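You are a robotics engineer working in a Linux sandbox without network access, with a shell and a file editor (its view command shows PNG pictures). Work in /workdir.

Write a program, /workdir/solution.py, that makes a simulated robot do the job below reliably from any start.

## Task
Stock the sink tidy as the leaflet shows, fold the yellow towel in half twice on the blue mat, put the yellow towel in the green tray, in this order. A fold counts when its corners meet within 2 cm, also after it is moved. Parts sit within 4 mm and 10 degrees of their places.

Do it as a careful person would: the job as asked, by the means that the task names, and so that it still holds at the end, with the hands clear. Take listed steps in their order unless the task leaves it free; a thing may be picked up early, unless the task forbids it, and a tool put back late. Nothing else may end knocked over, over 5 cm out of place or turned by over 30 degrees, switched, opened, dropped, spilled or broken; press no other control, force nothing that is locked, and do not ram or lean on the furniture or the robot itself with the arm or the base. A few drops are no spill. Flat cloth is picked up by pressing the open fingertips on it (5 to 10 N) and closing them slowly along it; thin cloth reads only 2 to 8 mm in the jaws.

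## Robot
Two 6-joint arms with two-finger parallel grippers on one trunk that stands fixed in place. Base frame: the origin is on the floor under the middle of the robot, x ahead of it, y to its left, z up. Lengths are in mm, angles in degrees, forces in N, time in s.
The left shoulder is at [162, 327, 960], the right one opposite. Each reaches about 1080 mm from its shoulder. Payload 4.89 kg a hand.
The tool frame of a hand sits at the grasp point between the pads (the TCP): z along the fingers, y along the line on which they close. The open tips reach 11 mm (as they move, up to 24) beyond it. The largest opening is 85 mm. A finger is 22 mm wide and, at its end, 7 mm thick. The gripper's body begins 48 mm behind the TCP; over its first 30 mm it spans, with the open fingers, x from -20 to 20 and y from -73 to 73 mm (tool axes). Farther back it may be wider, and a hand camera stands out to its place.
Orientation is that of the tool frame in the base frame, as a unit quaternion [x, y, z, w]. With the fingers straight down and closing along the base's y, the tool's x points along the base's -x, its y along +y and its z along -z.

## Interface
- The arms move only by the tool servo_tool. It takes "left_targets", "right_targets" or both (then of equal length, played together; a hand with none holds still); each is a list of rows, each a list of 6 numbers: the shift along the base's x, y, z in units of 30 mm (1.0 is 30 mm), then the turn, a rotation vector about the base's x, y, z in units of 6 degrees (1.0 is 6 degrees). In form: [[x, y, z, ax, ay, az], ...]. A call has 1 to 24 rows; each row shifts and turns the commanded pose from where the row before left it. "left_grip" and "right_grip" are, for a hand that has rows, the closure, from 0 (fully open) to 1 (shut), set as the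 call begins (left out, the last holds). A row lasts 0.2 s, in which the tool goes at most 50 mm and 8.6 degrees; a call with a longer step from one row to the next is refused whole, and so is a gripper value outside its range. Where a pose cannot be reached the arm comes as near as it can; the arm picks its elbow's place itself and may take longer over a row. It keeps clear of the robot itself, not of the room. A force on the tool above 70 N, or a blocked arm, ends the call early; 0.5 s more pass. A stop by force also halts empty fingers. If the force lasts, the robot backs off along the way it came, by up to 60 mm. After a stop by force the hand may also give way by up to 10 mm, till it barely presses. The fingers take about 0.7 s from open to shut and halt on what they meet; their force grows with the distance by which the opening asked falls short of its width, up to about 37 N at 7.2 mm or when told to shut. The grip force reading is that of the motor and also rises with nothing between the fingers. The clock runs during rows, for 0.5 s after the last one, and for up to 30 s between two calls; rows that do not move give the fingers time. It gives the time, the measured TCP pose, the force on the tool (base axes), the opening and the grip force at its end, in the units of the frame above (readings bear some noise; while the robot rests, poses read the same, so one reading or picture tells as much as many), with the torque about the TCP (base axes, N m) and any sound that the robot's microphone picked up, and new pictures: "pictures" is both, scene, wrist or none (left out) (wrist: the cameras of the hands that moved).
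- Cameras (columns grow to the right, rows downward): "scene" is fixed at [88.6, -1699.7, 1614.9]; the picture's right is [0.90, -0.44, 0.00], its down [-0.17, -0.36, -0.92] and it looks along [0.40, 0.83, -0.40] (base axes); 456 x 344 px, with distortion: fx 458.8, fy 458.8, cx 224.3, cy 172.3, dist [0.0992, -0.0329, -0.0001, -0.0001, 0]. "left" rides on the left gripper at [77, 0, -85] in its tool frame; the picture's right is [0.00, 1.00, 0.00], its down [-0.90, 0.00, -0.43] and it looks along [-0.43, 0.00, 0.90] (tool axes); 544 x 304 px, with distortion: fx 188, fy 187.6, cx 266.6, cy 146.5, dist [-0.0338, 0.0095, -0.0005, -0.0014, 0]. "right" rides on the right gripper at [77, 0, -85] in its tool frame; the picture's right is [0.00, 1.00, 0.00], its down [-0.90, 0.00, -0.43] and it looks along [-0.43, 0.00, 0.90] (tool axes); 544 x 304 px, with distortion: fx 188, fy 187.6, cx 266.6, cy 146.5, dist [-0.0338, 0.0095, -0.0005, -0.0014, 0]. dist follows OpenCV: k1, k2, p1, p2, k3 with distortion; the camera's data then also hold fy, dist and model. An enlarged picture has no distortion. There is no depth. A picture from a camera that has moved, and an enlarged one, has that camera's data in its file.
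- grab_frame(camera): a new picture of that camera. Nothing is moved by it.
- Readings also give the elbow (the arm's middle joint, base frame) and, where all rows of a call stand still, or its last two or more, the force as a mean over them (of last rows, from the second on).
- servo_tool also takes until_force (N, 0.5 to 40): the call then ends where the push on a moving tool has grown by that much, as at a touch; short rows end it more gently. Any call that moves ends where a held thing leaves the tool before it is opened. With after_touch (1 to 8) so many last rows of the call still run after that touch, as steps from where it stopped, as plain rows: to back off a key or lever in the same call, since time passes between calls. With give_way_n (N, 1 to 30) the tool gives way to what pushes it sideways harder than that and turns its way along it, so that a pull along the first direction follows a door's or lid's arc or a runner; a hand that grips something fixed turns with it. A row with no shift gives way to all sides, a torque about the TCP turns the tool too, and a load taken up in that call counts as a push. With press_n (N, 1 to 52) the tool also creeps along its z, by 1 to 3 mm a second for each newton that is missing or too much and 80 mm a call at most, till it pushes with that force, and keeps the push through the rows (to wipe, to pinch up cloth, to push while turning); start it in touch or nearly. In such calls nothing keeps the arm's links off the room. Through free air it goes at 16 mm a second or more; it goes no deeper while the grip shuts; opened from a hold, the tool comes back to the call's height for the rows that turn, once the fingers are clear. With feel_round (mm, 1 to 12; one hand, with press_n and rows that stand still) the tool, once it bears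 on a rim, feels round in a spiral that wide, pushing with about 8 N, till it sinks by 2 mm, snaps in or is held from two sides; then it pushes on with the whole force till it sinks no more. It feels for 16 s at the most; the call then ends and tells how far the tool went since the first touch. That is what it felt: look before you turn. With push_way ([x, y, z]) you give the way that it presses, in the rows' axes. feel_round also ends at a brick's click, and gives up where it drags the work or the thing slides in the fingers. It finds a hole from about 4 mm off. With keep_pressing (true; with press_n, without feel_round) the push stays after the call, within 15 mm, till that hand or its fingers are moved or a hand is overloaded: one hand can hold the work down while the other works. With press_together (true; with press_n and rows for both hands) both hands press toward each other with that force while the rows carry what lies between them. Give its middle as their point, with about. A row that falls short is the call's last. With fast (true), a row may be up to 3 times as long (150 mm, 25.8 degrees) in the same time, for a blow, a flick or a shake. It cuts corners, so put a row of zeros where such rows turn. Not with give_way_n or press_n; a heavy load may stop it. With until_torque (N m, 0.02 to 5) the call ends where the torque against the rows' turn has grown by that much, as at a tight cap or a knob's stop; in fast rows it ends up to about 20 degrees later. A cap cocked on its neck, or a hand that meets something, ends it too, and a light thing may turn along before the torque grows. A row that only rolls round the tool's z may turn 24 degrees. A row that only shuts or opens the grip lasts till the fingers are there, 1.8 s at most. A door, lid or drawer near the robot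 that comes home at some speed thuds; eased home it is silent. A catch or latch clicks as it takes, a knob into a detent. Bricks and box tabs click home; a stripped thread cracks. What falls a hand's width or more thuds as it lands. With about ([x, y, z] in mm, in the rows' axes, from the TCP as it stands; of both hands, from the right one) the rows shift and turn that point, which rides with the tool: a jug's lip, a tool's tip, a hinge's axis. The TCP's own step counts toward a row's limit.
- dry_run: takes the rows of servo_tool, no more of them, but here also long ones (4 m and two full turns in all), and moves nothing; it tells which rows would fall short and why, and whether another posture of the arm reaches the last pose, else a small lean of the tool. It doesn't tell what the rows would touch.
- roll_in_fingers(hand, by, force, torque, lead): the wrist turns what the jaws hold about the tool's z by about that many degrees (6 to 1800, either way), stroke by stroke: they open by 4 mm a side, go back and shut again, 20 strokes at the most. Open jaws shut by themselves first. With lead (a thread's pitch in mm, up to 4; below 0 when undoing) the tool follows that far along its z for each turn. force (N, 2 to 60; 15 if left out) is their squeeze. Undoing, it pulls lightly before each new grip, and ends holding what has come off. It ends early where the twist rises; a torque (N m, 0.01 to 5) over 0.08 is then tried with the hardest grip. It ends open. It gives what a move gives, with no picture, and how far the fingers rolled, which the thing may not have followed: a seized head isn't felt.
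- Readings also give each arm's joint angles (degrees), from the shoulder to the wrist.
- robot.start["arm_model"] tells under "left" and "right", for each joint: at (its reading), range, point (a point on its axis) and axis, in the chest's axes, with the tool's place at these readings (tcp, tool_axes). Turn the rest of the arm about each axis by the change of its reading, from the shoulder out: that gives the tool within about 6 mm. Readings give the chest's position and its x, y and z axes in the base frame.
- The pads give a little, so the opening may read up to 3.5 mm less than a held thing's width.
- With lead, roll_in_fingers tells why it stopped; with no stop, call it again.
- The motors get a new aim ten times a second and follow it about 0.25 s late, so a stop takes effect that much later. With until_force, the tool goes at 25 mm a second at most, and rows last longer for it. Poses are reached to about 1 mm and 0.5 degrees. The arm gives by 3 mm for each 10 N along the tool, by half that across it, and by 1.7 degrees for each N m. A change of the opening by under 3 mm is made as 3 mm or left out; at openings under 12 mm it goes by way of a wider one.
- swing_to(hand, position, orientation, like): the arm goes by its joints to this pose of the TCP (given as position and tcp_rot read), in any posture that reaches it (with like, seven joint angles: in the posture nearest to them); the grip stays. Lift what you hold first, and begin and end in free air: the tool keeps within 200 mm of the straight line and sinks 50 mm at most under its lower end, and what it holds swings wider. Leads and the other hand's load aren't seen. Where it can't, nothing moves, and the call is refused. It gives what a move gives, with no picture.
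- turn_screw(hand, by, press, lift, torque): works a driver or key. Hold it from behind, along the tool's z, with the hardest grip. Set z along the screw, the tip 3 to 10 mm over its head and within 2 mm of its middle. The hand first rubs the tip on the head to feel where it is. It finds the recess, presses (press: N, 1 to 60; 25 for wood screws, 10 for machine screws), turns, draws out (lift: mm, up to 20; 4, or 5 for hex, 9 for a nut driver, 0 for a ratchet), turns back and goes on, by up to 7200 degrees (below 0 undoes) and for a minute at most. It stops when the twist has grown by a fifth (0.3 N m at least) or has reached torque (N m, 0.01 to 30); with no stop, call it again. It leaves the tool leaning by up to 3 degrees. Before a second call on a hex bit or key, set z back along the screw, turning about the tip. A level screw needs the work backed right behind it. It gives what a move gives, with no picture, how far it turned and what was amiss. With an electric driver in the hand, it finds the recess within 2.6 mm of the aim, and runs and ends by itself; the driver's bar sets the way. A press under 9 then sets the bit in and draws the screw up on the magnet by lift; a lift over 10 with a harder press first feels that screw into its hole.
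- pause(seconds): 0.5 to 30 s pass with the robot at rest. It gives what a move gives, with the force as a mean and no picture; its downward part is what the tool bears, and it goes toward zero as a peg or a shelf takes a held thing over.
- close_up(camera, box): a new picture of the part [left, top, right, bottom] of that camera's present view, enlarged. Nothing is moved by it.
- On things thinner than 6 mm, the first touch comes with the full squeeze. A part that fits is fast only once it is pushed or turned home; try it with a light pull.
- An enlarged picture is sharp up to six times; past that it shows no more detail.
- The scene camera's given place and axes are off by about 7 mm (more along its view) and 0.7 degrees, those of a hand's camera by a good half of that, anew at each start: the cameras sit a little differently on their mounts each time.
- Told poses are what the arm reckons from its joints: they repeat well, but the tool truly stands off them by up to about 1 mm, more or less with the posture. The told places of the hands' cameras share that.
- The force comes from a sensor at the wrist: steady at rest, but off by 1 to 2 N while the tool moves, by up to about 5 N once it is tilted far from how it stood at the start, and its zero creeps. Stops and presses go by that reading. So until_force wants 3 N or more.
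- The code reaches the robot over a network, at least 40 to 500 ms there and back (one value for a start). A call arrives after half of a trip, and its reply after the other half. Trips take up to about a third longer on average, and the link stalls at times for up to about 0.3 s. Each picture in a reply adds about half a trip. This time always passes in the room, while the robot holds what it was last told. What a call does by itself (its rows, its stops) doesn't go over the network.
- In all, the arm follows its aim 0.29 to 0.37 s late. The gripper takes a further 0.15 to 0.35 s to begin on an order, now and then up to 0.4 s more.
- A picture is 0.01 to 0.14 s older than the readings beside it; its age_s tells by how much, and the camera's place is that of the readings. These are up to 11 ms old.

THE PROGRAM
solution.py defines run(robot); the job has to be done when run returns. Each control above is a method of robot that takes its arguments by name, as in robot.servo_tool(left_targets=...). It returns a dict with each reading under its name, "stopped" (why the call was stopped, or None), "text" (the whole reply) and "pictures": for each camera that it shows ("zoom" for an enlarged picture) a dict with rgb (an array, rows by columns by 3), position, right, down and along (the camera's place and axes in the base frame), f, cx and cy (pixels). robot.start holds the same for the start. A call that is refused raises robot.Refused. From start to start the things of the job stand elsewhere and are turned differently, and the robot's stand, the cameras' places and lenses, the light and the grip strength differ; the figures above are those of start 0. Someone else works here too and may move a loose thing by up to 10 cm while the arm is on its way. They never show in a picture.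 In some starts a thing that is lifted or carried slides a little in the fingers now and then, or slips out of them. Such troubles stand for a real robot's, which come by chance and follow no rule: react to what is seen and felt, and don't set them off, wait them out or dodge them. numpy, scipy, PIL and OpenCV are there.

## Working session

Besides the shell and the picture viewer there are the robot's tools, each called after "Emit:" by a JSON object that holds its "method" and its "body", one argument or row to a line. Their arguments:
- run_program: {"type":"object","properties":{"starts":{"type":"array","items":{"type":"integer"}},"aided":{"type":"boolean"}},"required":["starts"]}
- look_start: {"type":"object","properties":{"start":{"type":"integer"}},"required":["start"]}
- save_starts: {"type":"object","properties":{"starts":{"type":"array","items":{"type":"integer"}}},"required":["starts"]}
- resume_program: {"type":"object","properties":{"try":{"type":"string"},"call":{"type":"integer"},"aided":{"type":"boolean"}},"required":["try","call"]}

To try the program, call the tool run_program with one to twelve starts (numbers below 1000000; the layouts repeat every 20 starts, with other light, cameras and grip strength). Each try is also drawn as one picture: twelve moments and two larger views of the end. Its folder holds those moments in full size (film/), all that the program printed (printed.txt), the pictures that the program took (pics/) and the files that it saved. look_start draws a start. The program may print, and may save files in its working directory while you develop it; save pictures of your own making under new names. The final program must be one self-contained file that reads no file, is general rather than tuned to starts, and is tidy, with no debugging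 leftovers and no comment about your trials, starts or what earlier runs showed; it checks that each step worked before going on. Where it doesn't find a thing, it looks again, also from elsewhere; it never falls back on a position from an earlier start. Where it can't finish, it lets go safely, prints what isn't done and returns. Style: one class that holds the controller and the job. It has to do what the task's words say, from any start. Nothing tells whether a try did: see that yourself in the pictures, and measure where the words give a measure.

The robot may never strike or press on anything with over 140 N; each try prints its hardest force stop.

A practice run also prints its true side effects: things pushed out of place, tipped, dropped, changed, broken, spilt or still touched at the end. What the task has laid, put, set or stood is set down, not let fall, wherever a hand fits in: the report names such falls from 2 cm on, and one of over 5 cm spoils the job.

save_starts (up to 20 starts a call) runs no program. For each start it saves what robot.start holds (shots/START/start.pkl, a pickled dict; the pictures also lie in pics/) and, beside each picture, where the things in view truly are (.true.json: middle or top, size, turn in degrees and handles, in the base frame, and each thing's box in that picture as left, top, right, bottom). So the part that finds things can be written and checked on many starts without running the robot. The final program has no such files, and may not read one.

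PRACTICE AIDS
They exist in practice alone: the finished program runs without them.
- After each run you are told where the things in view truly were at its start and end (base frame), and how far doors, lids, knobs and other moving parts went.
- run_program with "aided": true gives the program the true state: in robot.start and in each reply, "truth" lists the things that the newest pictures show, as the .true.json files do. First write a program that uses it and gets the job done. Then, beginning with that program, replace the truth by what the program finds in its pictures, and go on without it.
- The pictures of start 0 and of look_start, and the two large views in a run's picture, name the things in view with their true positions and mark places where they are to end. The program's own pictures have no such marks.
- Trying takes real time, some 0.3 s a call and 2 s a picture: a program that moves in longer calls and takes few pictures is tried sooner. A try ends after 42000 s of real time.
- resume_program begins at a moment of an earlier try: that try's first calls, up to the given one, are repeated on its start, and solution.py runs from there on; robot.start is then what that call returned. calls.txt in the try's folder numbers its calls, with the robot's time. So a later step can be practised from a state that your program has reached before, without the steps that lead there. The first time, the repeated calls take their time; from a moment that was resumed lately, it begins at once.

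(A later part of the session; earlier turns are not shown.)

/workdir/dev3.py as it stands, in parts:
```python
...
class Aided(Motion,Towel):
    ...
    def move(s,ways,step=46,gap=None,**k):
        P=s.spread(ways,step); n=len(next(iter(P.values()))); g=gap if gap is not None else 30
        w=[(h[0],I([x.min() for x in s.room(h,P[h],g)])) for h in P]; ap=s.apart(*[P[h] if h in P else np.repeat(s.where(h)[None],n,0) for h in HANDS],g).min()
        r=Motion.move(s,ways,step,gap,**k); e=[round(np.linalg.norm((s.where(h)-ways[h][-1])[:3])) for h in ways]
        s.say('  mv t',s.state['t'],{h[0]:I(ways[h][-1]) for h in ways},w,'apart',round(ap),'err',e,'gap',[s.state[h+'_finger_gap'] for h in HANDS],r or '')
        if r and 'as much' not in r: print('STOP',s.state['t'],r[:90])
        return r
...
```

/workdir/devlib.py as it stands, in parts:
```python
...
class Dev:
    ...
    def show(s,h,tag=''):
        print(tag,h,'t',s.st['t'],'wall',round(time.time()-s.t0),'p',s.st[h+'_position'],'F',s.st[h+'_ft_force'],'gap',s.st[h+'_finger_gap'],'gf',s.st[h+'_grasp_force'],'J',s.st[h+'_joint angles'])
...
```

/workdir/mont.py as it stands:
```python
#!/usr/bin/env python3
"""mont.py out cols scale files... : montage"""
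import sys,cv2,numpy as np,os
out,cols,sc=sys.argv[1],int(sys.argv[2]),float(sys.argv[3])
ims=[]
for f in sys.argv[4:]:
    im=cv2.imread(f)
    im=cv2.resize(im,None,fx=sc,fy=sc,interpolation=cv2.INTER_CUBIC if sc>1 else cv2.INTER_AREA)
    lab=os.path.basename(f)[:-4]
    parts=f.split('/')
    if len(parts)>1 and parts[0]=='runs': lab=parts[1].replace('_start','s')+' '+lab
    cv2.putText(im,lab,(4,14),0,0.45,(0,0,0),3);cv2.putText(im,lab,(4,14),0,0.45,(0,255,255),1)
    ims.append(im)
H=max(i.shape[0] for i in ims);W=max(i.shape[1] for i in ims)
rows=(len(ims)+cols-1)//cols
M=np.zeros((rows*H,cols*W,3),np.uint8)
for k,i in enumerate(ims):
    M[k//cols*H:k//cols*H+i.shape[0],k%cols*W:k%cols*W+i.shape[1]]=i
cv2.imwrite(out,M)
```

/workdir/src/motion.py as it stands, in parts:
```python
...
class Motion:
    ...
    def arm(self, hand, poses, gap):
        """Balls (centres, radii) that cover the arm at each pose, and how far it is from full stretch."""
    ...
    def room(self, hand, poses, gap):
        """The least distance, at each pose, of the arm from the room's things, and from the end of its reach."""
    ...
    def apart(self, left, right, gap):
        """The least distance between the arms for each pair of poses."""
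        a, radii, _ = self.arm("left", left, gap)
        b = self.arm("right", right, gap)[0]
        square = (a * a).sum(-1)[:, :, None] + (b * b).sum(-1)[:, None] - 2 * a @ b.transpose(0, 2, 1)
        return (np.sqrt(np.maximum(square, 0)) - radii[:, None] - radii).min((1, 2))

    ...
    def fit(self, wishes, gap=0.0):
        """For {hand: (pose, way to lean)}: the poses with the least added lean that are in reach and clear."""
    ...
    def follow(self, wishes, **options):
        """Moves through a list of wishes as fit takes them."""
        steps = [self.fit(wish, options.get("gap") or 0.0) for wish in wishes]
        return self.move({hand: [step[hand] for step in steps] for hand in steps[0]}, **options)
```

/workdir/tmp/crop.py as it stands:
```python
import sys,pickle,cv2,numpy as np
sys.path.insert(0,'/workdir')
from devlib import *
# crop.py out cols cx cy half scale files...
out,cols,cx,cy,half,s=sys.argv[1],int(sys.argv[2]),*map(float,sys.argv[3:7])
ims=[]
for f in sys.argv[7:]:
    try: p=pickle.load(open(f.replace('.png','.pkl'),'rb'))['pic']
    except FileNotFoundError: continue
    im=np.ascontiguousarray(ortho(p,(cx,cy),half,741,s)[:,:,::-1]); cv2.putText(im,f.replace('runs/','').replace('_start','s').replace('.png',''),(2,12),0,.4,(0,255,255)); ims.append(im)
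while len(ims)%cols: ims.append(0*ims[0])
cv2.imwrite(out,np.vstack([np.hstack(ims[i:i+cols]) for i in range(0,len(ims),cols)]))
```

Emit:
{"method": "run_program", "body": {
  "starts": [0,1,2,4,5,7,11,14,15,16,3,6],
  "aided": true
}}

```text
start 0: the program ran to its end; ended at 138 s after 82 calls; force stops 0; side effects: kit towel is still touched; picture: runs/015_start0/film.png
truly, at the start (base frame, mm): white sink tidy middle [868.0, 110.0, 762.0], turned -85.0 degrees; small dish soap bottle middle [986.0, 213.0, 808.0], turned -85.0 degrees; wooden palm brush middle [908.0, 206.0, 775.0], turned 95.0 degrees; black sink stopper middle [835.0, 200.0, 760.0], turned 95.0 degrees; blue scouring block middle [773.0, 194.0, 765.0], turned -85.0 degrees; pink soap bar middle [718.0, 189.0, 764.0], turned -85.0 degrees; yellow towel middle [837.0, -178.0, 760.0], its own corners [[784.0, -105.0, 743.0], [948.0, -95.0, 742.0], [913.0, -183.0, 767.0], [741.0, -262.0, 741.0]], 25% lying open; blue mat top [860.0, -165.0, 740.0], turned -90.0 degrees; linen tray top [834.0, -457.0, 744.0], turned -68.0 degrees
truly, at the end (base frame, mm): white sink tidy middle [868.0, 110.0, 762.0], turned -85.0 degrees; small dish soap bottle middle [986.0, 213.0, 808.0], turned -85.0 degrees; wooden palm brush middle [908.0, 206.0, 775.0], turned 95.0 degrees; black sink stopper middle [835.0, 200.0, 760.0], turned 95.0 degrees; blue scouring block middle [773.0, 194.0, 765.0], turned -85.0 degrees; yellow towel middle [708.0, -152.0, 744.0], its own corners [[631.0, -19.0, 747.0], [637.0, -272.0, 749.0], [638.0, -282.0, 741.0], [632.0, -36.0, 746.0]], 47% lying open; blue mat top [860.0, -165.0, 740.0], turned -90.0 degrees; linen tray top [834.0, -457.0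, 744.0], turned -68.0 degrees; green tray middle [834.0, -457.0, 754.0], turned -68.0 degrees; pizza box leaflet middle [1219.0, -370.0, 873.0], turned -90.0 degrees; small brown tray middle [862.0, 160.0, 746.0], turned -85.0 degrees
var 10 spot [636, -134]
A [2.1] trail [644, -195, 741] C [2.3] diag 468 [665, -196, 856] [607, -51, 828] W [636, -56, 741] [762, -195, 741] D [2.3] 
H1 taut 261 [0, 0, 16] [13, 0, 0] tail [[7, 162, 1], [-4, -126, 17]] 289 rg [1.6, 1.6] 
H2 taut 266 [6, 0, -3] [-1, 0, -24] tail [[8, 96, 11], [1, -162, 1]] 258 
down [[9, 12, 5], [30, 2, 32]] FOLD1 [[0, 16, 3], [-4, -6, 12]] 0.5 
F2 [2.3, 0.0]

start 1: the program ran to its end; ended at 149 s after 72 calls; force stops 0; side effects: kit towel is still touched; picture: runs/015_start1/film.png
truly, at the start (base frame, mm): white sink tidy middle [856.0, 110.0, 762.0], turned -91.0 degrees; small dish soap bottle middle [984.0, 200.0, 808.0], turned -91.0 degrees; wooden palm brush middle [906.0, 201.0, 775.0], turned 89.0 degrees; black sink stopper middle [832.0, 202.0, 760.0], turned 89.0 degrees; blue scouring block middle [770.0, 204.0, 765.0], turned -91.0 degrees; pink soap bar middle [715.0, 205.0, 764.0], turned -91.0 degrees; yellow towel middle [837.0, -177.0, 760.0], its own corners [[784.0, -105.0, 743.0], [948.0, -94.0, 742.0], [913.0, -183.0, 767.0], [742.0, -261.0, 741.0]], 25% lying open; blue mat top [860.0, -165.0, 740.0], turned -90.0 degrees; linen tray top [806.0, -458.0, 744.0], turned -75.0 degrees; small brown tray middle [856.0, 160.0, 746.0], turned -91.0 degrees; green tray middle [806.0, -458.0, 754.0], turned -75.0 degrees
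truly, at the end (base frame, mm): white sink tidy middle [884.0, 117.0, 762.0], turned -88.0 degrees; small dish soap bottle middle [1008.0, 212.0, 808.0], turned -89.0 degrees; wooden palm brush middle [930.0, 210.0, 775.0], turned 92.0 degrees; black sink stopper middle [857.0, 208.0, 760.0], turned 92.0 degrees; blue scouring block middle [795.0, 207.0, 765.0], turned -88.0 degrees; pink soap bar middle [739.0, 205.0, 764.0], turned -88.0 degrees; yellow towel middle [818.0, -100.0, 744.0], its own corners [[673.0, 65.0, 741.0], [678.0, -195.0, 759.0], [880.0, -260.0, 768.0], [850.0, 8.0, 742.0]], 63% lying open; blue mat top [860.0, -165.0, 740.0], turned -90.0 degrees; small brown tray middle [882.0, 167.0, 746.0], turned -89.0 degrees; green tray middle [806.0, -458.0, 754.0], turned -75.0 degrees; sink tidy leaflet middle [1145.0, 77.0, 873.0], turned -91.0 degrees
truly, parts that move: brown pizza box lid flap turns from 90 (shut) to 0 (open) degrees: 0 at the start, 0 to 0 on the way, 0 at the end
var 5 spot [636, -120]
A [2.1] trail [616, -188, 745] C [2.4] diag 445 [678, -182, 887] [639, -47, 818] W [635, -63, 741] [781, -173, 741] D [2.1] 
H1 taut 293 [-20, -12, 19] [6, 0, -14] tail [[41, 189, 2], [10, -90, 25]] 282 STOP 112.7 stopped in row 4 (left hand): the held thing left the tool; the commanded pose is now the 
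rg [0.0, 2.1] rg [0.0] rg [0.0]

start 2: the program ran to its end; ended at 162 s after 82 calls; force stops 0; side effects: linen tray was pushed out of place; picture: runs/015_start2/film.png
truly, at the start (base frame, mm): white sink tidy middle [844.0, 131.0, 762.0], turned -101.0 degrees; small dish soap bottle middle [986.0, 198.0, 808.0], turned -101.0 degrees; wooden palm brush middle [910.0, 212.0, 775.0], turned 79.0 degrees; black sink stopper middle [837.0, 226.0, 760.0], turned 79.0 degrees; blue scouring block middle [776.0, 238.0, 765.0], turned -101.0 degrees; pink soap bar middle [722.0, 248.0, 764.0], turned -101.0 degrees; yellow towel middle [837.0, -177.0, 760.0], its own corners [[784.0, -105.0, 743.0], [948.0, -94.0, 742.0], [913.0, -183.0, 767.0], [742.0, -261.0, 741.0]], 25% lying open; linen tray top [798.0, -419.0, 744.0], turned -96.0 degrees; green tray middle [798.0, -419.0, 754.0], turned -96.0 degrees
truly, at the end (base frame, mm): white sink tidy middle [844.0, 131.0, 762.0], turned -101.0 degrees; small dish soap bottle middle [986.0, 198.0, 808.0], turned -101.0 degrees; wooden palm brush middle [910.0, 212.0, 775.0], turned 79.0 degrees; black sink stopper middle [837.0, 226.0, 760.0], turned 79.0 degrees; blue scouring block middle [776.0, 238.0, 765.0], turned -101.0 degrees; pink soap bar middle [722.0, 248.0, 764.0], turned -101.0 degrees; yellow towel middle [752.0, -289.0, 766.0], its own corners [[774.0, -335.0, 761.0], [788.0, -382.0, 759.0], [738.0, -195.0, 741.0], [822.0, -187.0, 751.0]], 21% lying open; blue mat top [860.0, -165.0, 740.0], turned -90.0 degrees; linen tray top [767.0, -376.0, 744.0], turned -100.0 degrees; green tray middle [767.0, -376.0, 754.0], turned -100.0 degrees; pizza box leaflet middle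 [1219.0, -370.0, 873.0], turned -90.0 degrees
truly, parts that move: brown pizza box left side turns from 90 (shut) to 0 (open) degrees: 0 at the start, 0 to 0 on the way, 0 at the end; brown pizza box left back ear turns from 90 (shut) to 0 (open) degrees: 0 at the start, 0 to 0 on the way, 0 at the end; brown pizza box back wall turns from 90 (shut) to 0 (open) degrees: -0 at the start, -0 to -0 on the way, -0 at the end; brown pizza box left lid wing turns from 90 (shut) to 0 (open) degrees: 0 at the start, 0 to 0 on the way, 0 at the end; brown pizza box lid turns from 90 (shut) to 0 (open) degrees: 0 at the start, 0 to 0 on the way, 0 at the end
var 11 spot [636, -99]
A [1.9] trail [682, -157, 756] C [0.0] trail [709, -147, 749] C [1.9] diag 493 [685, -205, 869] [684, -33, 852] W [715, -16, 741] [770, -174, 741] D [0.8] STOP 92.3 stopped in row 11 (right hand): the held thing left the tool; the commanded pose is now th

H1 taut 312 [-2, -1, 2] [-294, -39, 248] tail [[89, 119, 1], [-14, 82, -93]] 144 rg [2.4, 1.9] STOP 126.3 stopped in row 11 (left hand): the held thing left the tool; the commanded pose is now the

H2 taut 257 [-257, 61, 148] [31, 7, 197] tail [[149, -50, 7], [92, -117, 1]] 88 
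down [[-45, -149, 12], [62, -183, 17]] FOLD1 [[-48, -148, 10], [50, -187, 18]] 0.21

start 4: the program ran to its end; ended at 153 s after 86 calls; force stops 0; side effects: none; picture: runs/015_start4/film.png
truly, at the start (base frame, mm): white sink tidy middle [815.0, 54.0, 762.0], turned -89.0 degrees; small dish soap bottle middle [940.0, 148.0, 808.0], turned -89.0 degrees; wooden palm brush middle [862.0, 147.0, 775.0], turned 91.0 degrees; black sink stopper middle [788.0, 146.0, 760.0], turned 91.0 degrees; blue scouring block middle [726.0, 145.0, 765.0], turned -89.0 degrees; pink soap bar middle [671.0, 144.0, 764.0], turned -89.0 degrees; yellow towel middle [837.0, -228.0, 760.0], its own corners [[784.0, -155.0, 743.0], [948.0, -145.0, 742.0], [913.0, -233.0, 767.0], [741.0, -312.0, 741.0]], 25% lying open; linen tray top [854.0, -522.0, 744.0], turned -90.0 degrees; small brown tray middle [813.0, 104.0, 746.0], turned -89.0 degrees; green tray middle [854.0, -522.0, 754.0], turned -90.0 degrees
truly, at the end (base frame, mm): white sink tidy middle [815.0, 54.0, 762.0], turned -89.0 degrees; small dish soap bottle middle [940.0, 148.0, 808.0], turned -89.0 degrees; wooden palm brush middle [862.0, 147.0, 775.0], turned 91.0 degrees; black sink stopper middle [788.0, 146.0, 760.0], turned 91.0 degrees; blue scouring block middle [726.0, 145.0, 765.0], turned -89.0 degrees; pink soap bar middle [671.0, 144.0, 764.0], turned -89.0 degrees; yellow towel middle [751.0, -129.0, 747.0], its own corners [[685.0, -54.0, 743.0], [690.0, -57.0, 768.0], [732.0, -273.0, 741.0], [671.0, -68.0, 743.0]], 35% lying open; blue mat top [860.0, -215.0, 740.0], turned -90.0 degrees; linen tray top [854.0, -522.0, 744.0], turned -90.0 degrees; small brown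 tray middle [813.0, 104.0, 746.0], turned -89.0 degrees; green tray middle [854.0, -522.0, 754.0], turned -90.0 degrees
truly, parts that move: brown pizza box left back ear turns from 90 (shut) to 0 (open) degrees: 0 at the start, 0 to 0 on the way, 0 at the end; brown pizza box back wall turns from 90 (shut) to 0 (open) degrees: -0 at the start, -0 to -0 on the way, -0 at the end; brown pizza box left lid wing turns from 90 (shut) to 0 (open) degrees: 0 at the start, 0 to 0 on the way, 0 at the end; brown pizza box lid turns from 90 (shut) to 0 (open) degrees: 0 at the start, 0 to 0 on the way, 0 at the end
var 2 spot [636, -179]
A [2.4] trail [644, -243, 741] C [2.0] diag 458 [662, -247, 867] [615, -89, 824] W [640, -89, 741] [762, -242, 741] D [2.4] 
H1 taut 260 [1, -4, 16] [12, 0, 1] tail [[12, 168, 1], [-4, -120, 8]] 289 rg [2.0, 1.6] 
H2 taut 263 [-1, -8, 17] [7, 1, -18] tail [[36, 124, 8], [14, -127, 1]] 252 
down [[23, 5, -1], [31, -9, 27]] FOLD1 [[16, 16, 0], [14, -10, 7]] 0.54 
F2 [2.4, 2.0] bottom [36, -39, 17] top [20, 0, -5] FOLD2 [[14, 14, 0], [19, 11, 25], [61, -205, -2]] spread 224 0.35 t 152.0

start 5: the program ran to its end; ended at 152 s after 95 calls; force stops 0; side effects: none; picture: runs/015_start5/film.png
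truly, at the start (base frame, mm): white sink tidy middle [838.0, 20.0, 762.0], turned -87.0 degrees; small dish soap bottle middle [960.0, 118.0, 808.0], turned -87.0 degrees; wooden palm brush middle [882.0, 114.0, 775.0], turned 93.0 degrees; black sink stopper middle [808.0, 110.0, 760.0], turned 93.0 degrees; blue scouring block middle [747.0, 107.0, 765.0], turned -87.0 degrees; pink soap bar middle [692.0, 104.0, 764.0], turned -87.0 degrees; yellow towel middle [837.0, -277.0, 760.0], its own corners [[784.0, -205.0, 743.0], [948.0, -194.0, 742.0], [913.0, -283.0, 767.0], [742.0, -361.0, 741.0]], 25% lying open; linen tray top [819.0, -536.0, 744.0], turned -114.0 degrees; small brown tray middle [835.0, 70.0, 746.0], turned -87.0 degrees; green tray middle [819.0, -536.0, 754.0], turned -114.0 degrees
truly, at the end (base frame, mm): white sink tidy middle [850.0, 24.0, 762.0], turned -86.0 degrees; small dish soap bottle middle [970.0, 125.0, 808.0], turned -86.0 degrees; wooden palm brush middle [892.0, 119.0, 775.0], turned 95.0 degrees; black sink stopper middle [818.0, 114.0, 760.0], turned 94.0 degrees; blue scouring block middle [756.0, 109.0, 765.0], turned -86.0 degrees; pink soap bar middle [702.0, 104.0, 764.0], turned -85.0 degrees; yellow towel middle [743.0, -166.0, 747.0], its own corners [[648.0, -92.0, 753.0], [712.0, -98.0, 760.0], [699.0, -295.0, 741.0], [665.0, -97.0, 743.0]], 35% lying open; blue mat top [860.0, -265.0, 740.0], turned -90.0 degrees; linen tray top [819.0, -536.0, 744.0], turned -114.0 degrees; small brown tray middle [845.0, 74.0, 746.0], turned -86.0 degrees; green tray middle [819.0, -536.0, 754.0], turned -114.0 degrees
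truly, parts that move: brown pizza box left lid wing turns from 90 (shut) to 0 (open) degrees: 0 at the start, 0 to 0 on the way, 0 at the end; brown pizza box lid turns from 90 (shut) to 0 (open) degrees: 0 at the start, 0 to 0 on the way, 0 at the end; brown pizza box right lid wing turns from 90 (shut) to 0 (open) degrees: 0 at the start, 0 to 0 on the way, 0 at the end; brown pizza box lid flap turns from 90 (shut) to 0 (open) degrees: 0 at the start, 0 to 0 on the way, 0 at the end
var 8 spot [636, -211]
A [2.0] trail [641, -271, 741] C [2.0] diag 455 [673, -278, 864] [600, -124, 830] W [628, -127, 741] [768, -277, 741] D [2.4] 
H1 taut 251 [6, -3, 16] [12, 0, -1] tail [[22, 177, 1], [-2, -107, 4]] 285 rg [0.0, 2.0] rg [2.4] 
H2 taut 269 [6, -1, 1] [12, 0, -5] tail [[38, 116, 3], [2, -130, 1]] 249 
down [[24, 12, 6], [30, -23, 13]] FOLD1 [[-25, 7, 11], [34, -25, 0]] 0.54 
F2 [3.1, 2.4] bottom [69, -25, -10] top [13, 0, -5] FOLD2 [[-17, 5, 10], [47, -1, 17], [34, -198, -2]] spread 210 0.35 t 151.9

start 7: the program ran to its end; ended at 142 s after 86 calls; force stops 0; side effects: none; picture: runs/015_start7/film.png
truly, at the start (base frame, mm): white sink tidy middle [795.0, 109.0, 762.0], turned -93.0 degrees; small dish soap bottle middle [927.0, 195.0, 808.0], turned -93.0 degrees; wooden palm brush middle [849.0, 199.0, 775.0], turned 87.0 degrees; black sink stopper middle [775.0, 203.0, 760.0], turned 87.0 degrees; blue scouring block middle [713.0, 206.0, 765.0], turned -93.0 degrees; pink soap bar middle [658.0, 209.0, 764.0], turned -93.0 degrees; yellow towel middle [837.0, -177.0, 760.0], its own corners [[784.0, -105.0, 743.0], [948.0, -94.0, 742.0], [913.0, -183.0, 767.0], [742.0, -261.0, 741.0]], 25% lying open; linen tray top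 [922.0, -434.0, 744.0], turned -69.0 degrees; small brown tray middle [797.0, 159.0, 746.0], turned -93.0 degrees
truly, at the end (base frame, mm): white sink tidy middle [795.0, 109.0, 762.0], turned -93.0 degrees; small dish soap bottle middle [927.0, 195.0, 808.0], turned -93.0 degrees; wooden palm brush middle [849.0, 199.0, 775.0], turned 87.0 degrees; black sink stopper middle [775.0, 203.0, 760.0], turned 87.0 degrees; blue scouring block middle [713.0, 206.0, 765.0], turned -93.0 degrees; pink soap bar middle [658.0, 209.0, 764.0], turned -93.0 degrees; yellow towel middle [730.0, -113.0, 747.0], its own corners [[649.0, -20.0, 751.0], [662.0, -48.0, 756.0], [706.0, -258.0, 746.0], [654.0, -41.0, 741.0]], 36% lying open; blue mat top [860.0, -165.0, 740.0], turned -90.0 degrees; linen tray top [922.0, -434.0, 744.0], turned -69.0 degrees; small brown tray middle [797.0, 159.0, 746.0], turned -93.0 degrees; green tray middle [922.0, -434.0, 754.0], turned -69.0 degrees
var 4 spot [636, -124]
A [1.9] trail [637, -168, 741] C [1.9] diag 458 [671, -187, 855] [595, -37, 823] W [624, -39, 741] [756, -185, 741] D [2.5] 
H1 taut 257 [0, -2, 16] [6, 0, -13] tail [[24, 185, 1], [9, -99, 23]] 285 rg [1.6, 1.6] 
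H2 taut 263 [6, 1, 0] [2, 0, -21] tail [[12, 91, 12], [-5, -162, 1]] 254 
down [[13, 14, 5], [26, -3, 29]] FOLD1 [[-1, 23, 7], [19, -11, 2]] 0.52 
F2 [2.5, 1.6] bottom [42, -34, 14] top [19, 0, -4] FOLD2 [[-5, 21, 10], [8, -7, 15], [52, -217, 5]] spread 245 0.36 t 141.8

start 11: the program ran to its end; ended at 115 s after 71 calls; force stops 0; side effects: none; picture: runs/015_start11/film.png
truly, at the start (base frame, mm): white sink tidy middle [829.0, 105.0, 762.0], turned -84.0 degrees; small dish soap bottle middle [946.0, 209.0, 808.0], turned -84.0 degrees; wooden palm brush middle [869.0, 201.0, 775.0], turned 96.0 degrees; black sink stopper middle [795.0, 194.0, 760.0], turned 96.0 degrees; blue scouring block middle [733.0, 188.0, 765.0], turned -84.0 degrees; pink soap bar middle [678.0, 182.0, 764.0], turned -84.0 degrees; yellow towel middle [837.0, -178.0, 760.0], its own corners [[784.0, -105.0, 743.0], [948.0, -95.0, 742.0], [913.0, -183.0, 767.0], [741.0, -262.0, 741.0]], 25% lying open; linen tray top [792.0, -416.0, 744.0], turned -105.0 degrees; green tray middle [792.0, -416.0, 754.0], turned -105.0 degrees; small brown tray middle [823.0, 154.0, 746.0], turned -84.0 degrees
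truly, at the end (base frame, mm): white sink tidy middle [829.0, 105.0, 762.0], turned -84.0 degrees; small dish soap bottle middle [946.0, 209.0, 808.0], turned -84.0 degrees; wooden palm brush middle [869.0, 201.0, 775.0], turned 96.0 degrees; black sink stopper middle [795.0, 194.0, 760.0], turned 96.0 degrees; blue scouring block middle [733.0, 188.0, 765.0], turned -84.0 degrees; pink soap bar middle [678.0, 182.0, 764.0], turned -84.0 degrees; yellow towel middle [728.0, -151.0, 743.0], its own corners [[668.0, -2.0, 747.0], [629.0, -285.0, 749.0], [590.0, -270.0, 746.0], [667.0, -5.0, 741.0]], 51% lying open; blue mat top [860.0, -165.0, 740.0], turned -90.0 degrees; linen tray top [794.0, -418.0, 744.0], turned -105.0 degrees; green tray middle [794.0, -418.0, 754.0], turned -105.0 degrees; small brown tray middle [823.0, 154.0, 746.0], turned -84.0 degrees
truly, parts that move: brown pizza box left lid wing turns from 90 (shut) to 0 (open) degrees: 0 at the start, 0 to 0 on the way, 0 at the end; brown pizza box lid turns from 90 (shut) to 0 (open) degrees: 0 at the start, 0 to 0 on the way, 0 at the end; brown pizza box lid flap turns from 90 (shut) to 0 (open) degrees: 0 at the start, 0 to 0 on the way, 0 at the end
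var 6 spot [636, -120]
A [1.9] trail [665, -186, 741] C [2.9] diag 467 [661, -187, 852] [602, -37, 827] W [639, -39, 741] [746, -183, 741] D [1.6] 
H1 taut 263 [-7, -10, 21] [5, 0, -12] tail [[-15, 139, 1], [-2, -149, 15]] 289 rg [1.6, 1.6] 
H2 taut 266 [4, -1, 1] [6, 1, -23] tail [[14, 106, 1], [1, -166, 5]] 272 
down [[12, -8, 7], [40, -5, 23]] FOLD1 [[1, 3, 6], [39, -15, 3]] 0.51

start 14: the program ran to its end; ended at 145 s after 88 calls; force stops 0; side effects: none; picture: runs/015_start14/film.png
truly, at the start (base frame, mm): white sink tidy middle [871.0, 230.0, 762.0], turned -77.0 degrees; small dish soap bottle middle [974.0, 349.0, 808.0], turned -77.0 degrees; wooden palm brush middle [898.0, 331.0, 775.0], turned 103.0 degrees; black sink stopper middle [826.0, 314.0, 760.0], turned 103.0 degrees; blue scouring block middle [765.0, 299.0, 765.0], turned -77.0 degrees; pink soap bar middle [712.0, 287.0, 764.0], turned -77.0 degrees; yellow towel middle [837.0, -78.0, 760.0], its own corners [[784.0, -5.0, 743.0], [948.0, 5.0, 742.0], [913.0, -83.0, 767.0], [741.0, -162.0, 741.0]], 25% lying open; linen tray top [859.0, -405.0, 744.0], turned -85.0 degrees; small brown tray middle [859.0, 278.0, 746.0], turned -77.0 degrees; green tray middle [859.0, -405.0, 754.0], turned -85.0 degrees
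truly, at the end (base frame, mm): white sink tidy middle [871.0, 230.0, 762.0], turned -77.0 degrees; small dish soap bottle middle [974.0, 349.0, 808.0], turned -77.0 degrees; wooden palm brush middle [898.0, 331.0, 775.0], turned 103.0 degrees; black sink stopper middle [826.0, 314.0, 760.0], turned 103.0 degrees; blue scouring block middle [765.0, 299.0, 765.0], turned -77.0 degrees; pink soap bar middle [712.0, 287.0, 764.0], turned -77.0 degrees; yellow towel middle [773.0, -20.0, 747.0], its own corners [[700.0, 55.0, 746.0], [736.0, 87.0, 741.0], [720.0, -116.0, 741.0], [687.0, 55.0, 741.0]], 30% lying open; blue mat top [860.0, -65.0, 740.0], turned -90.0 degrees; linen tray top [859.0, -405.0, 744.0], turned -85.0 degrees; small brown tray middle [859.0, 278.0, 746.0], turned -77.0 degrees; green tray middle [859.0, -405.0, 754.0], turned -85.0 degrees
truly, parts that move: brown pizza box lid turns from 90 (shut) to 0 (open) degrees: 0 at the start, 0 to 0 on the way, 0 at the end; brown pizza box lid flap turns from 90 (shut) to 0 (open) degrees: 0 at the start, 0 to 0 on the way, 0 at the end
var 1 spot [636, -36]
A [2.0] trail [619, -84, 741] C [2.9] diag 423 [669, -91, 883] [643, 49, 822] W [657, 35, 741] [785, -85, 741] D [2.3] 
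H1 taut 256 [-7, -2, 21] [12, -1, -1] tail [[17, 174, 1], [3, -108, 24]] 283 rg [2.3, 2.0] 
H2 taut 262 [9, 0, 4] [-7, 0, -32] tail [[30, 83, 6], [19, -177, 2]] 260 
down [[18, -3, 4], [49, 13, 39]] FOLD1 [[15, -1, 3], [28, 1, 25]] 0.52 
F2 [2.3, 2.3] bottom [52, -42, 14] top [6, 0, -20] FOLD2 [[13, 0, 5], [49, 32, 0], [33, -171, 0]] spread 204 0.3 t 144.6

start 15: the program crashed; ended at 8 s after 5 calls; force stops 0; side effects: none; picture: runs/015_start15/film.png
truly, at the start (base frame, mm): white sink tidy middle [804.0, 208.0, 762.0], turned -97.0 degrees; small dish soap bottle middle [941.0, 284.0, 808.0], turned -97.0 degrees; wooden palm brush middle [864.0, 294.0, 775.0], turned 83.0 degrees; black sink stopper middle [790.0, 303.0, 760.0], turned 83.0 degrees; blue scouring block middle [729.0, 310.0, 765.0], turned -97.0 degrees; pink soap bar middle [674.0, 317.0, 764.0], turned -97.0 degrees; yellow towel middle [837.0, -77.0, 760.0], its own corners [[784.0, -5.0, 743.0], [948.0, 5.0, 742.0], [917.0, -87.0, 762.0], [742.0, -161.0, 741.0]], 25% lying open; linen tray top [882.0, -304.0, 744.0], turned -114.0 degrees; small brown tray middle [809.0, 258.0, 746.0], turned -97.0 degrees
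truly, at the end (base frame, mm): white sink tidy middle [804.0, 208.0, 762.0], turned -97.0 degrees; small dish soap bottle middle [941.0, 284.0, 808.0], turned -97.0 degrees; wooden palm brush middle [864.0, 294.0, 775.0], turned 83.0 degrees; black sink stopper middle [790.0, 303.0, 760.0], turned 83.0 degrees; blue scouring block middle [729.0, 310.0, 765.0], turned -97.0 degrees; pink soap bar middle [674.0, 317.0, 764.0], turned -97.0 degrees; yellow towel middle [837.0, -77.0, 760.0], its own corners [[784.0, -5.0, 743.0], [948.0, 5.0, 742.0], [917.0, -87.0, 762.0], [742.0, -161.0, 741.0]], 25% lying open; blue mat top [860.0, -65.0, 740.0], turned -90.0 degrees; linen tray top [882.0, -304.0, 744.0], turned -114.0 degrees; sink tidy leaflet middle [1160.0, 189.0, 873.0], turned -87.0 degrees; small brown tray middle [809.0, 258.0, 746.0], turned -97.0 degrees; green tray middle [882.0, -304.0, 754.0], turned -114.0 degrees; pizza box leaflet middle [1219.0, -270.0, 873.0], turned -90.0 degrees
var 0 spot [636, 1]
Traceback (most recent call last):
  File "solution.py", line 5, in run
    if not d.corner_pair(): return
           ~~~~~~~~~~~~~^^
  File "/workdir/dev3.py", line 61, in corner_pair
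    if s.grab({'right':(c[1,:2]+v*12,u,s.jaw_yaw(u,30),0)},'A'): return
       ~~~~~~^^^^^^^^^^^^^^^^^^^^^^^^^^^^^^^^^^^^^^^^^^^^^^^^^^
  File "/workdir/dev3.py", line 51, in grab
    miss=s.pinch(grips,**k); print(tag,[s.state[h+'_finger_gap'] for h in grips],end=' ')
  File "/workdir/src/towel.py", line 36, in pinch
    self.move({hand: lift(60)[hand] + lift(22)[hand] for hand in poses}, gap=opening, rest=1)
    ~~~~~~~~~^^^^^^^^^^^^^^^^^^^^^^^^^^^^^^^^^^^^^^^^^^^^^^^^^^^^^^^^^^^^^^^^^^^^^^^^^^^^^^^^
  File "/workdir/dev3.py", line 32, in move
    r=Motion.move(s,ways,step,gap,**k); e=[round(np.linalg.norm((s.where(h)-ways[h][-1])[:3])) for h in ways]
  File "/workdir/src/motion.py", line 147, in move
    stopped = self.servo(**order, **options)["stopped"]
              ~~~~~~~~~~^^^^^^^^^^^^^^^^^^^^
  File "/workdir/src/motion.py", line 115, in servo
    reply = self.robot.servo_tool(**order)
Refused: row 1 steps farther than a row can; nothing moved

start 16: the program ran to its end; ended at 146 s after 91 calls; force stops 0; side effects: none; picture: runs/015_start16/film.png
truly, at the start (base frame, mm): white sink tidy middle [842.0, 25.0, 762.0], turned -79.0 degrees; small dish soap bottle middle [950.0, 138.0, 808.0], turned -79.0 degrees; wooden palm brush middle [873.0, 124.0, 775.0], turned 101.0 degrees; black sink stopper middle [801.0, 110.0, 760.0], turned 101.0 degrees; blue scouring block middle [740.0, 99.0, 765.0], turned -79.0 degrees; pink soap bar middle [686.0, 89.0, 764.0], turned -79.0 degrees; yellow towel middle [837.0, -277.0, 760.0], its own corners [[784.0, -205.0, 743.0], [948.0, -194.0, 742.0], [913.0, -283.0, 767.0], [742.0, -361.0, 741.0]], 25% lying open; linen tray top [815.0, -530.0, 744.0], turned -87.0 degrees; green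 tray middle [815.0, -530.0, 754.0], turned -87.0 degrees; small brown tray middle [832.0, 74.0, 746.0], turned -79.0 degrees
truly, at the end (base frame, mm): white sink tidy middle [848.0, 26.0, 762.0], turned -79.0 degrees; small dish soap bottle middle [955.0, 140.0, 808.0], turned -79.0 degrees; wooden palm brush middle [879.0, 125.0, 775.0], turned 101.0 degrees; black sink stopper middle [806.0, 111.0, 760.0], turned 101.0 degrees; blue scouring block middle [745.0, 100.0, 765.0], turned -79.0 degrees; pink soap bar middle [691.0, 89.0, 764.0], turned -79.0 degrees; yellow towel middle [826.0, -134.0, 750.0], its own corners [[683.0, -188.0, 741.0], [893.0, -147.0, 750.0], [764.0, -118.0, 741.0], [784.0, -179.0, 741.0]], 29% lying open; blue mat top [860.0, -265.0, 740.0], turned -90.0 degrees; linen tray top [815.0, -530.0, 744.0], turned -87.0 degrees; small brown tray middle [838.0, 75.0, 746.0], turned -79.0 degrees; sink tidy leaflet middle [1141.0, -25.0, 873.0], turned -93.0 degrees
truly, parts that move: brown pizza box left side turns from 90 (shut) to 0 (open) degrees: 0 at the start, 0 to 0 on the way, 0 at the end; brown pizza box left back ear turns from 90 (shut) to 0 (open) degrees: 0 at the start, 0 to 0 on the way, 0 at the end; brown pizza box back wall turns from 90 (shut) to 0 (open) degrees: -0 at the start, -0 to -0 on the way, -0 at the end; brown pizza box left front ear turns from 90 (shut) to 0 (open) degrees: 0 at the start, 0 to 0 on the way, 0 at the end; brown pizza box front wall turns from 90 (shut) to 0 (open) degrees: -0 at the start, -0 to -0 on the way, -0 at the end; brown pizza box left lid wing turns from 90 (shut) to 0 (open) degrees: 0 at the start, 0 to 0 on the way, 0 at the end
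var 7 spot [636, -236]
A [1.5] trail [645, -262, 741] C [0.0] trail [669, -263, 741] C [2.3] diag 434 [659, -314, 910] [633, -132, 817] W [702, -115, 741] [835, -278, 741] D [0.0] W [706, -124, 741] [836, -277, 741] D [2.3] STOP 88.5 stopped in row 13 (right hand): the held thing left the tool; the commanded pose is now th

H1 taut 310 [16, -1, 18] [-237, 8, 247] tail [[1, 255, 4], [22, 81, 1]] 175 rg [1.5, 2.7] 
H2 taut 248 [1, -10, 30] [-13, 15, 64] tail [[122, 21, 1], [189, 21, 1]] 67 
down [[-111, -11, 0], [115, -15, 13]] FOLD1 [[-101, -9, 0], [129, -29, 9]] 0.29

start 3: the program ran to its end; ended at 22 s after 10 calls; force stops 0; side effects: none; picture: runs/015_start3/film.png
truly, at the start (base frame, mm): white sink tidy middle [442.0, -69.0, 762.0], turned 0.0 degrees; small dish soap bottle middle [350.0, 58.0, 808.0], turned 0.0 degrees; wooden palm brush middle [350.0, -20.0, 775.0], turned 180.0 degrees; black sink stopper middle [350.0, -94.0, 760.0], turned 180.0 degrees; blue scouring block middle [350.0, -156.0, 765.0], turned 0.0 degrees; pink soap bar middle [350.0, -211.0, 764.0], turned 0.0 degrees; yellow towel middle [728.0, -13.0, 760.0], its own corners [[655.0, -66.0, 743.0], [645.0, 98.0, 742.0], [733.0, 63.0, 767.0], [812.0, -109.0, 741.0]], 25% lying open; blue mat top [715.0, 10.0, 740.0], turned 0.0 degrees; linen tray top [1021.0, 18.0, 744.0], turned 26.0 degrees; sink tidy leaflet middle [452.0, 335.0, 873.0], turned 8.0 degrees; small brown tray middle [392.0, -70.0, 746.0], turned 0.0 degrees
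truly, at the end (base frame, mm): white sink tidy middle [442.0, -69.0, 762.0], turned 0.0 degrees; small dish soap bottle middle [350.0, 58.0, 808.0], turned 0.0 degrees; wooden palm brush middle [350.0, -20.0, 775.0], turned 180.0 degrees; black sink stopper middle [350.0, -94.0, 760.0], turned 180.0 degrees; blue scouring block middle [350.0, -156.0, 765.0], turned 0.0 degrees; pink soap bar middle [350.0, -211.0, 764.0], turned 0.0 degrees; yellow towel middle [727.0, -12.0, 760.0], its own corners [[653.0, -63.0, 741.0], [653.0, 100.0, 741.0], [733.0, 63.0, 767.0], [812.0, -109.0, 741.0]], 26% lying open; blue mat top [715.0, 10.0, 740.0], turned 0.0 degrees; linen tray top [1021.0, 18.0, 744.0], turned 26.0 degrees; sink tidy leaflet middle [452.0, 335.0, 873.0], turned 8.0 degrees; small brown tray middle [392.0, -70.0, 746.0], turned 0.0 degrees; green tray middle [1021.0, 18.0, 754.0], turned 26.0 degrees; pizza box leaflet middle [920.0, 368.0, 873.0], turned 0.0 degrees
var 9 spot [630, -72]
A [0.0]

start 6: the program ran to its end; ended at 143 s after 80 calls; force stops 0; side effects: kit towel is still touched; picture: runs/015_start6/film.png
truly, at the start (base frame, mm): white sink tidy middle [424.0, 12.0, 762.0], turned 9.0 degrees; small dish soap bottle middle [313.0, 123.0, 808.0], turned 9.0 degrees; wooden palm brush middle [325.0, 46.0, 775.0], turned -171.0 degrees; black sink stopper middle [337.0, -27.0, 760.0], turned -171.0 degrees; blue scouring block middle [347.0, -88.0, 765.0], turned 9.0 degrees; pink soap bar middle [355.0, -142.0, 764.0], turned 9.0 degrees; yellow towel middle [728.0, -13.0, 760.0], its own corners [[655.0, -66.0, 743.0], [645.0, 98.0, 742.0], [733.0, 63.0, 767.0], [812.0, -109.0, 741.0]], 25% lying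 open; blue mat top [715.0, 10.0, 740.0], turned 0.0 degrees; linen tray top [966.0, -46.0, 744.0], turned -3.0 degrees; sink tidy leaflet middle [457.0, 329.0, 873.0], turned -5.0 degrees; pizza box leaflet middle [920.0, 368.0, 873.0], turned 0.0 degrees
truly, at the end (base frame, mm): white sink tidy middle [424.0, 12.0, 762.0], turned 9.0 degrees; small dish soap bottle middle [313.0, 123.0, 808.0], turned 9.0 degrees; wooden palm brush middle [325.0, 46.0, 775.0], turned -171.0 degrees; black sink stopper middle [337.0, -27.0, 760.0], turned -171.0 degrees; blue scouring block middle [347.0, -88.0, 765.0], turned 9.0 degrees; pink soap bar middle [355.0, -142.0, 764.0], turned 9.0 degrees; yellow towel middle [771.0, 33.0, 754.0], its own corners [[752.0, 54.0, 741.0], [576.0, 8.0, 741.0], [853.0, 14.0, 754.0], [853.0, 29.0, 767.0]], 34% lying open; blue mat top [715.0, 10.0, 740.0], turned 0.0 degrees; linen tray top [961.0, -44.0, 744.0], turned -2.0 degrees; small brown tray middle [375.0, 3.0, 746.0], turned 9.0 degrees; green tray middle [961.0, -44.0, 754.0], turned -2.0 degrees; sink tidy leaflet middle [457.0, 329.0, 873.0], turned -5.0 degrees; pizza box leaflet middle [920.0, 368.0, 873.0], turned 0.0 degrees
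var 3 spot [630, -72]
A [1.2] STOP 19.4 stopped in row 20 (right hand): the held thing left the tool; the commanded pose is now th
trail [730, -102, 741] C [1.9] diag 499 [613, 174, 741] [629, 153, 828] W [680, 168, 742] [612, 174, 741] D [0.0] W [676, 164, 741] [613, 175, 741] D [1.2] STOP 80.3 stopped in row 6 (right hand): the held thing left the tool; the commanded pose is now the

H1 taut 207 [7, 14, 32] [-105, 159, 207] tail [[117, 157, 1], [-64, 124, 1]] 184 rg [1.9, 0.0] rg [0.0] rg [0.0]
```

```bash
cd /workdir
cat > tmp/show.py <<'E'
import sys,glob,subprocess
# show.py run cols scale starts names
run,cols,sc,starts,names=sys.argv[1:6]
fs=[]
for s in starts.split(','):
    for n in names.split(','):
        k=0
        if ':' in n: n,k=n.split(':'); k=int(k)
        g=sorted(glob.glob(f'runs/{run}_start{s}/[0-9]*_{n}.png'),key=lambda f:int(f.split('/')[-1].split('_')[0]))
        if len(g)>k>=-len(g): fs.append(g[k])
subprocess.run(['./mont.py','tmp/m.png',cols,sc]+fs)
E
python3 tmp/show.py 015 5 0.72 0,4,7,14 tailr:0,rgl,rgr,tailr:1,fold1
```

```text
(no output)
```

View /workdir/tmp/m.png

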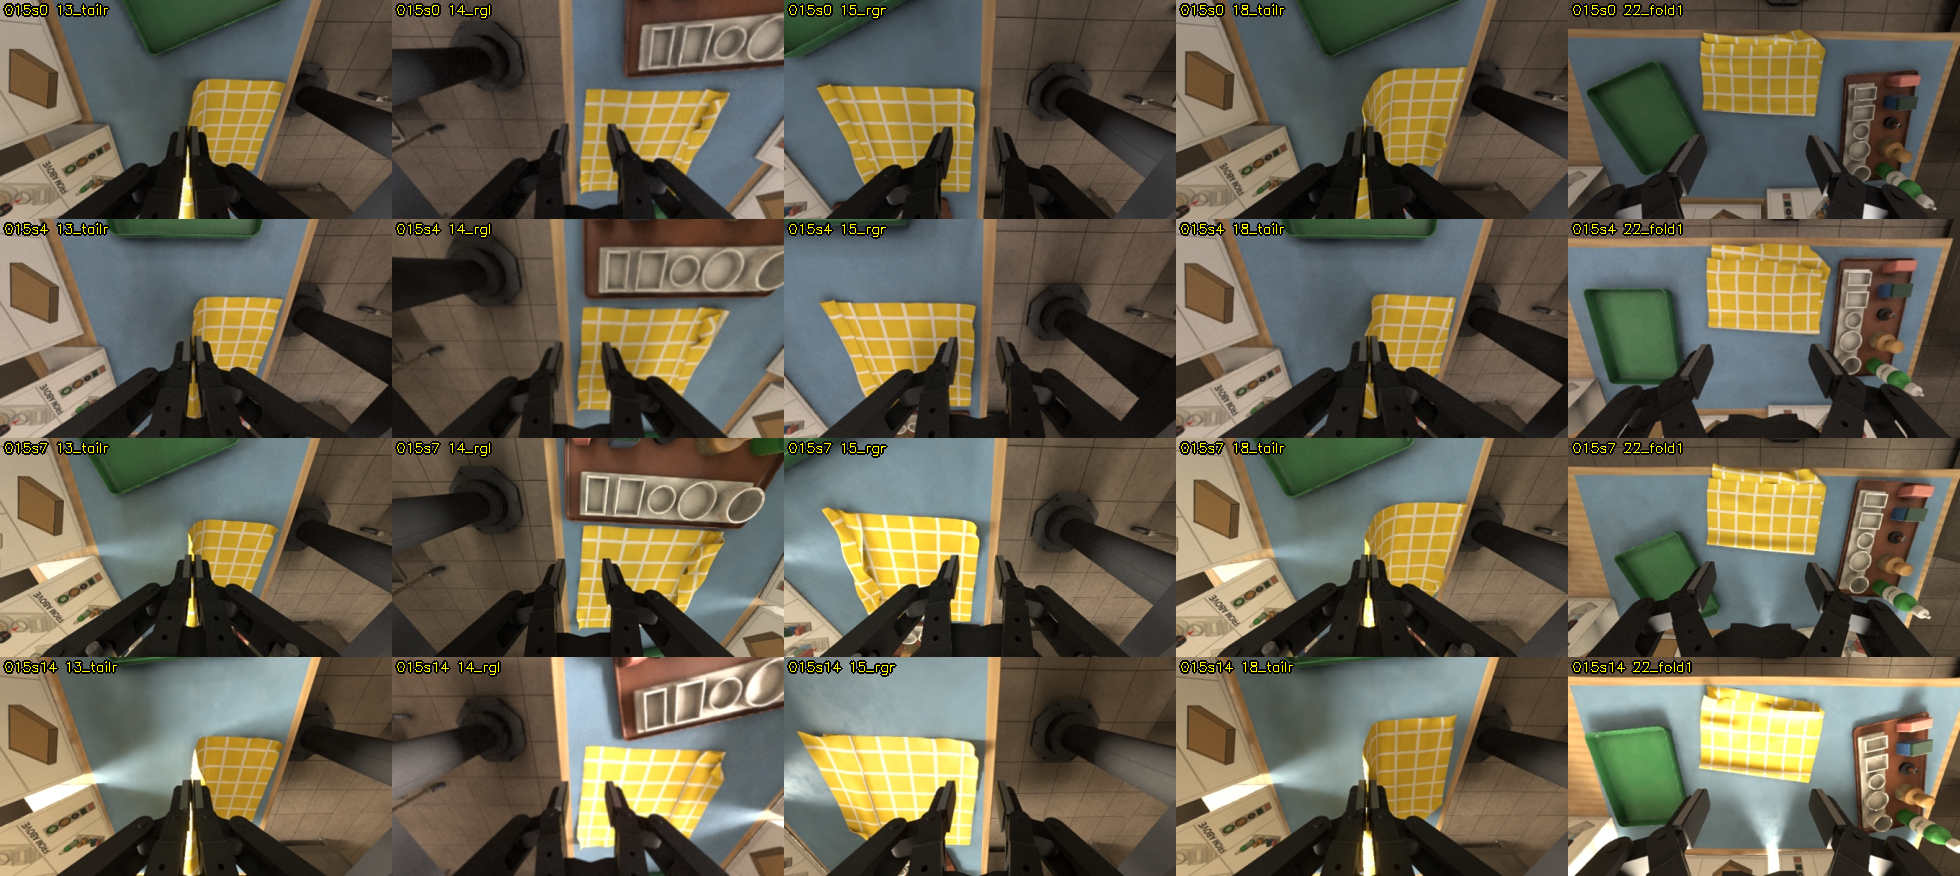

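```bash
cd /workdir && for s in 0 4 7 14 5 11; do echo s$s; grep -E "^[0-9]+_(hang|tailr|rgr) " runs/015_start$s/log.txt; done; grep -A12 -m1 "rgr" runs/015_start0/log.txt | cut -c1-220; python3 tmp/crop.py tmp/m.png 4 760 -140 190 1 runs/015_start0/{14_rgl,18_tailr,17_taill,22_fold1}.png runs/015_start7/{15_rgr,18_tailr,17_taill,22_fold1}.png
```

```text
s0
11_hang [[606, 24, 788], [599, -258, 782], [618, -277, 1160], [618, -3, 1143]] 0.07
13_tailr [[643, 28, 741], [632, -260, 757], [843, -275, 940], [847, -7, 925]] 0.53
15_rgr [[643, 28, 741], [632, -260, 757], [881, -272, 748], [890, -8, 748]] 0.66
16_hang [[617, 4, 1158], [618, -267, 1181], [628, -302, 777], [631, -29, 777]] 0.06
18_tailr [[842, 2, 944], [843, -264, 964], [637, -296, 741], [644, -38, 751]] 0.57
s4
11_hang [[606, -14, 794], [598, -283, 782], [618, -322, 1158], [614, -49, 1144]] 0.06
13_tailr [[648, -11, 741], [632, -299, 748], [843, -318, 939], [847, -51, 924]] 0.52
15_rgr [[648, -11, 741], [632, -299, 748], [880, -311, 748], [886, -45, 746]] 0.66
16_hang [[610, -48, 1139], [618, -317, 1175], [609, -311, 764], [618, -47, 793]] 0.08
18_tailr [[838, -51, 922], [842, -314, 957], [650, -306, 741], [672, -55, 748]] 0.54
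s7
11_hang [[635, 55, 799], [605, -216, 788], [618, -259, 1173], [616, 4, 1144]] 0.08
13_tailr [[660, 61, 741], [645, -223, 763], [843, -256, 953], [843, 3, 923]] 0.51
15_rgr [[660, 61, 741], [645, -223, 763], [899, -255, 758], [892, -2, 742]] 0.67
16_hang [[618, 14, 1157], [618, -257, 1178], [616, -288, 777], [641, -21, 776]] 0.07
18_tailr [[843, 11, 940], [843, -254, 962], [631, -286, 741], [648, -33, 752]] 0.55
s14
11_hang [[601, 129, 792], [586, -125, 790], [618, -176, 1161], [616, 85, 1139]] 0.06
13_tailr [[653, 138, 741], [639, -144, 764], [843, -173, 940], [842, 84, 919]] 0.51
15_rgr [[653, 138, 741], [639, -144, 764], [932, -172, 751], [910, 80, 744]] 0.73
16_hang [[618, 104, 1153], [618, -160, 1189], [615, -210, 792], [620, 61, 787]] 0.07
18_tailr [[842, 102, 936], [842, -156, 972], [655, -213, 742], [666, 47, 746]] 0.5
s5
11_hang [[610, -38, 798], [613, -313, 779], [618, -348, 1161], [616, -80, 1144]] 0.06
13_tailr [[658, -34, 741], [634, -318, 744], [844, -344, 940], [831, -82, 924]] 0.5
15_rgr [[658, -34, 741], [634, -318, 744], [887, -336, 760], [888, -85, 765]] 0.65
17_hang [[617, -70, 1156], [618, -357, 1162], [607, -343, 760], [635, -74, 792]] 0.07
19_tailr [[843, -74, 939], [842, -354, 944], [638, -341, 741], [674, -95, 743]] 0.54
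s11
11_hang [[602, 17, 759], [617, -265, 771], [618, -256, 1172], [608, 5, 1139]] 0.09
13_tailr [[621, 19, 741], [634, -269, 755], [843, -253, 952], [833, 1, 918]] 0.56
15_rgr [[621, 19, 741], [635, -269, 755], [875, -260, 744], [866, -8, 753]] 0.7
16_hang [[617, 17, 1156], [618, -259, 1179], [629, -286, 773], [642, -10, 773]] 0.05
18_tailr [[842, 15, 938], [843, -255, 963], [637, -286, 745], [650, -14, 741]] 0.54
15_rgr [[643, 28, 741], [632, -260, 757], [881, -272, 748], [890, -8, 748]] 0.66
  mv t 87.9 {'l': [655, 15, 766, -92, 2, 0], 'r': [645, -248, 766, 88, 2, 0]} [('l', [47, 202]), ('r', [79, 263])] apart 174 err [1, 1] gap [36.4, 36.4] 
  mv t 89.3 {'l': [655, 15, 744, -92, 2, 0], 'r': [645, -248, 744, 88, 2, 0]} [('l', [39, 215]), ('r', [57, 273])] apart 174 err [1, 1] gap [36.4, 36.4] 
  mv t 96.9 {'l': [618, -14, 1160, -90, 0, 0], 'r': [618, -254, 1160, 90, 0, 0]} [('l', [30, 62]), ('r', [54, 158])] apart 152 err [5, 4] gap [1.6, 1.6] 
  mv t 98.7 {'l': [617, 22, 1156, -90, 0, 0], 'r': [617, -289, 1156, 90, 0, 0]} [('l', [367, 65]), ('r', [414, 160])] apart 153 err [24, 22] gap [1.6, 1.6] stopped in row 6 (right hand): the force on the tool changed by 
16_hang [[617, 4, 1158], [618, -267, 1181], [628, -302, 777], [631, -29, 777]] 0.06
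  mv t 100.2 {'l': [618, -4, 1160, -90, 0, 0], 'r': [618, -264, 1160, 90, 0, 0]} [('l', [370, 67]), ('r', [421, 160])] apart 172 err [1, 0] gap [1.6, 1.6] 
  mv t 104.0 {'l': [843, -4, 940, -90, 8, 0], 'r': [843, -264, 940, 90, 0, 0]} [('l', [154, 34]), ('r', [190, 87])] apart 170 err [0, 1] gap [1.6, 1.6] 
17_taill [[842, 2, 944], [843, -264, 964], [637, -296, 741], [644, -38, 751]] 0.57
18_tailr [[842, 2, 944], [843, -264, 964], [637, -296, 741], [644, -38, 751]] 0.57
  mv t 108.0 {'l': [674, -38, 749, -92, 8, 0], 'r': [667, -298, 749, 88, 8, 0]} [('l', [58, 27]), ('r', [58, 89])] apart 172 err [0, 0] gap [1.6, 1.6] 
19_down [[673, -31, 753], [664, -297, 773], [634, -299, 741], [664, -43, 748]] 0.51
  mv t 111.8 {'l': [644, -37, 819, -92, 8, 0], 'r': [637, -297, 819, 88, 8, 0]} [('l', [59, 190]), ('r', [58, 256])] apart 173 err [0, 0] gap [19.5, 19.5] 
```

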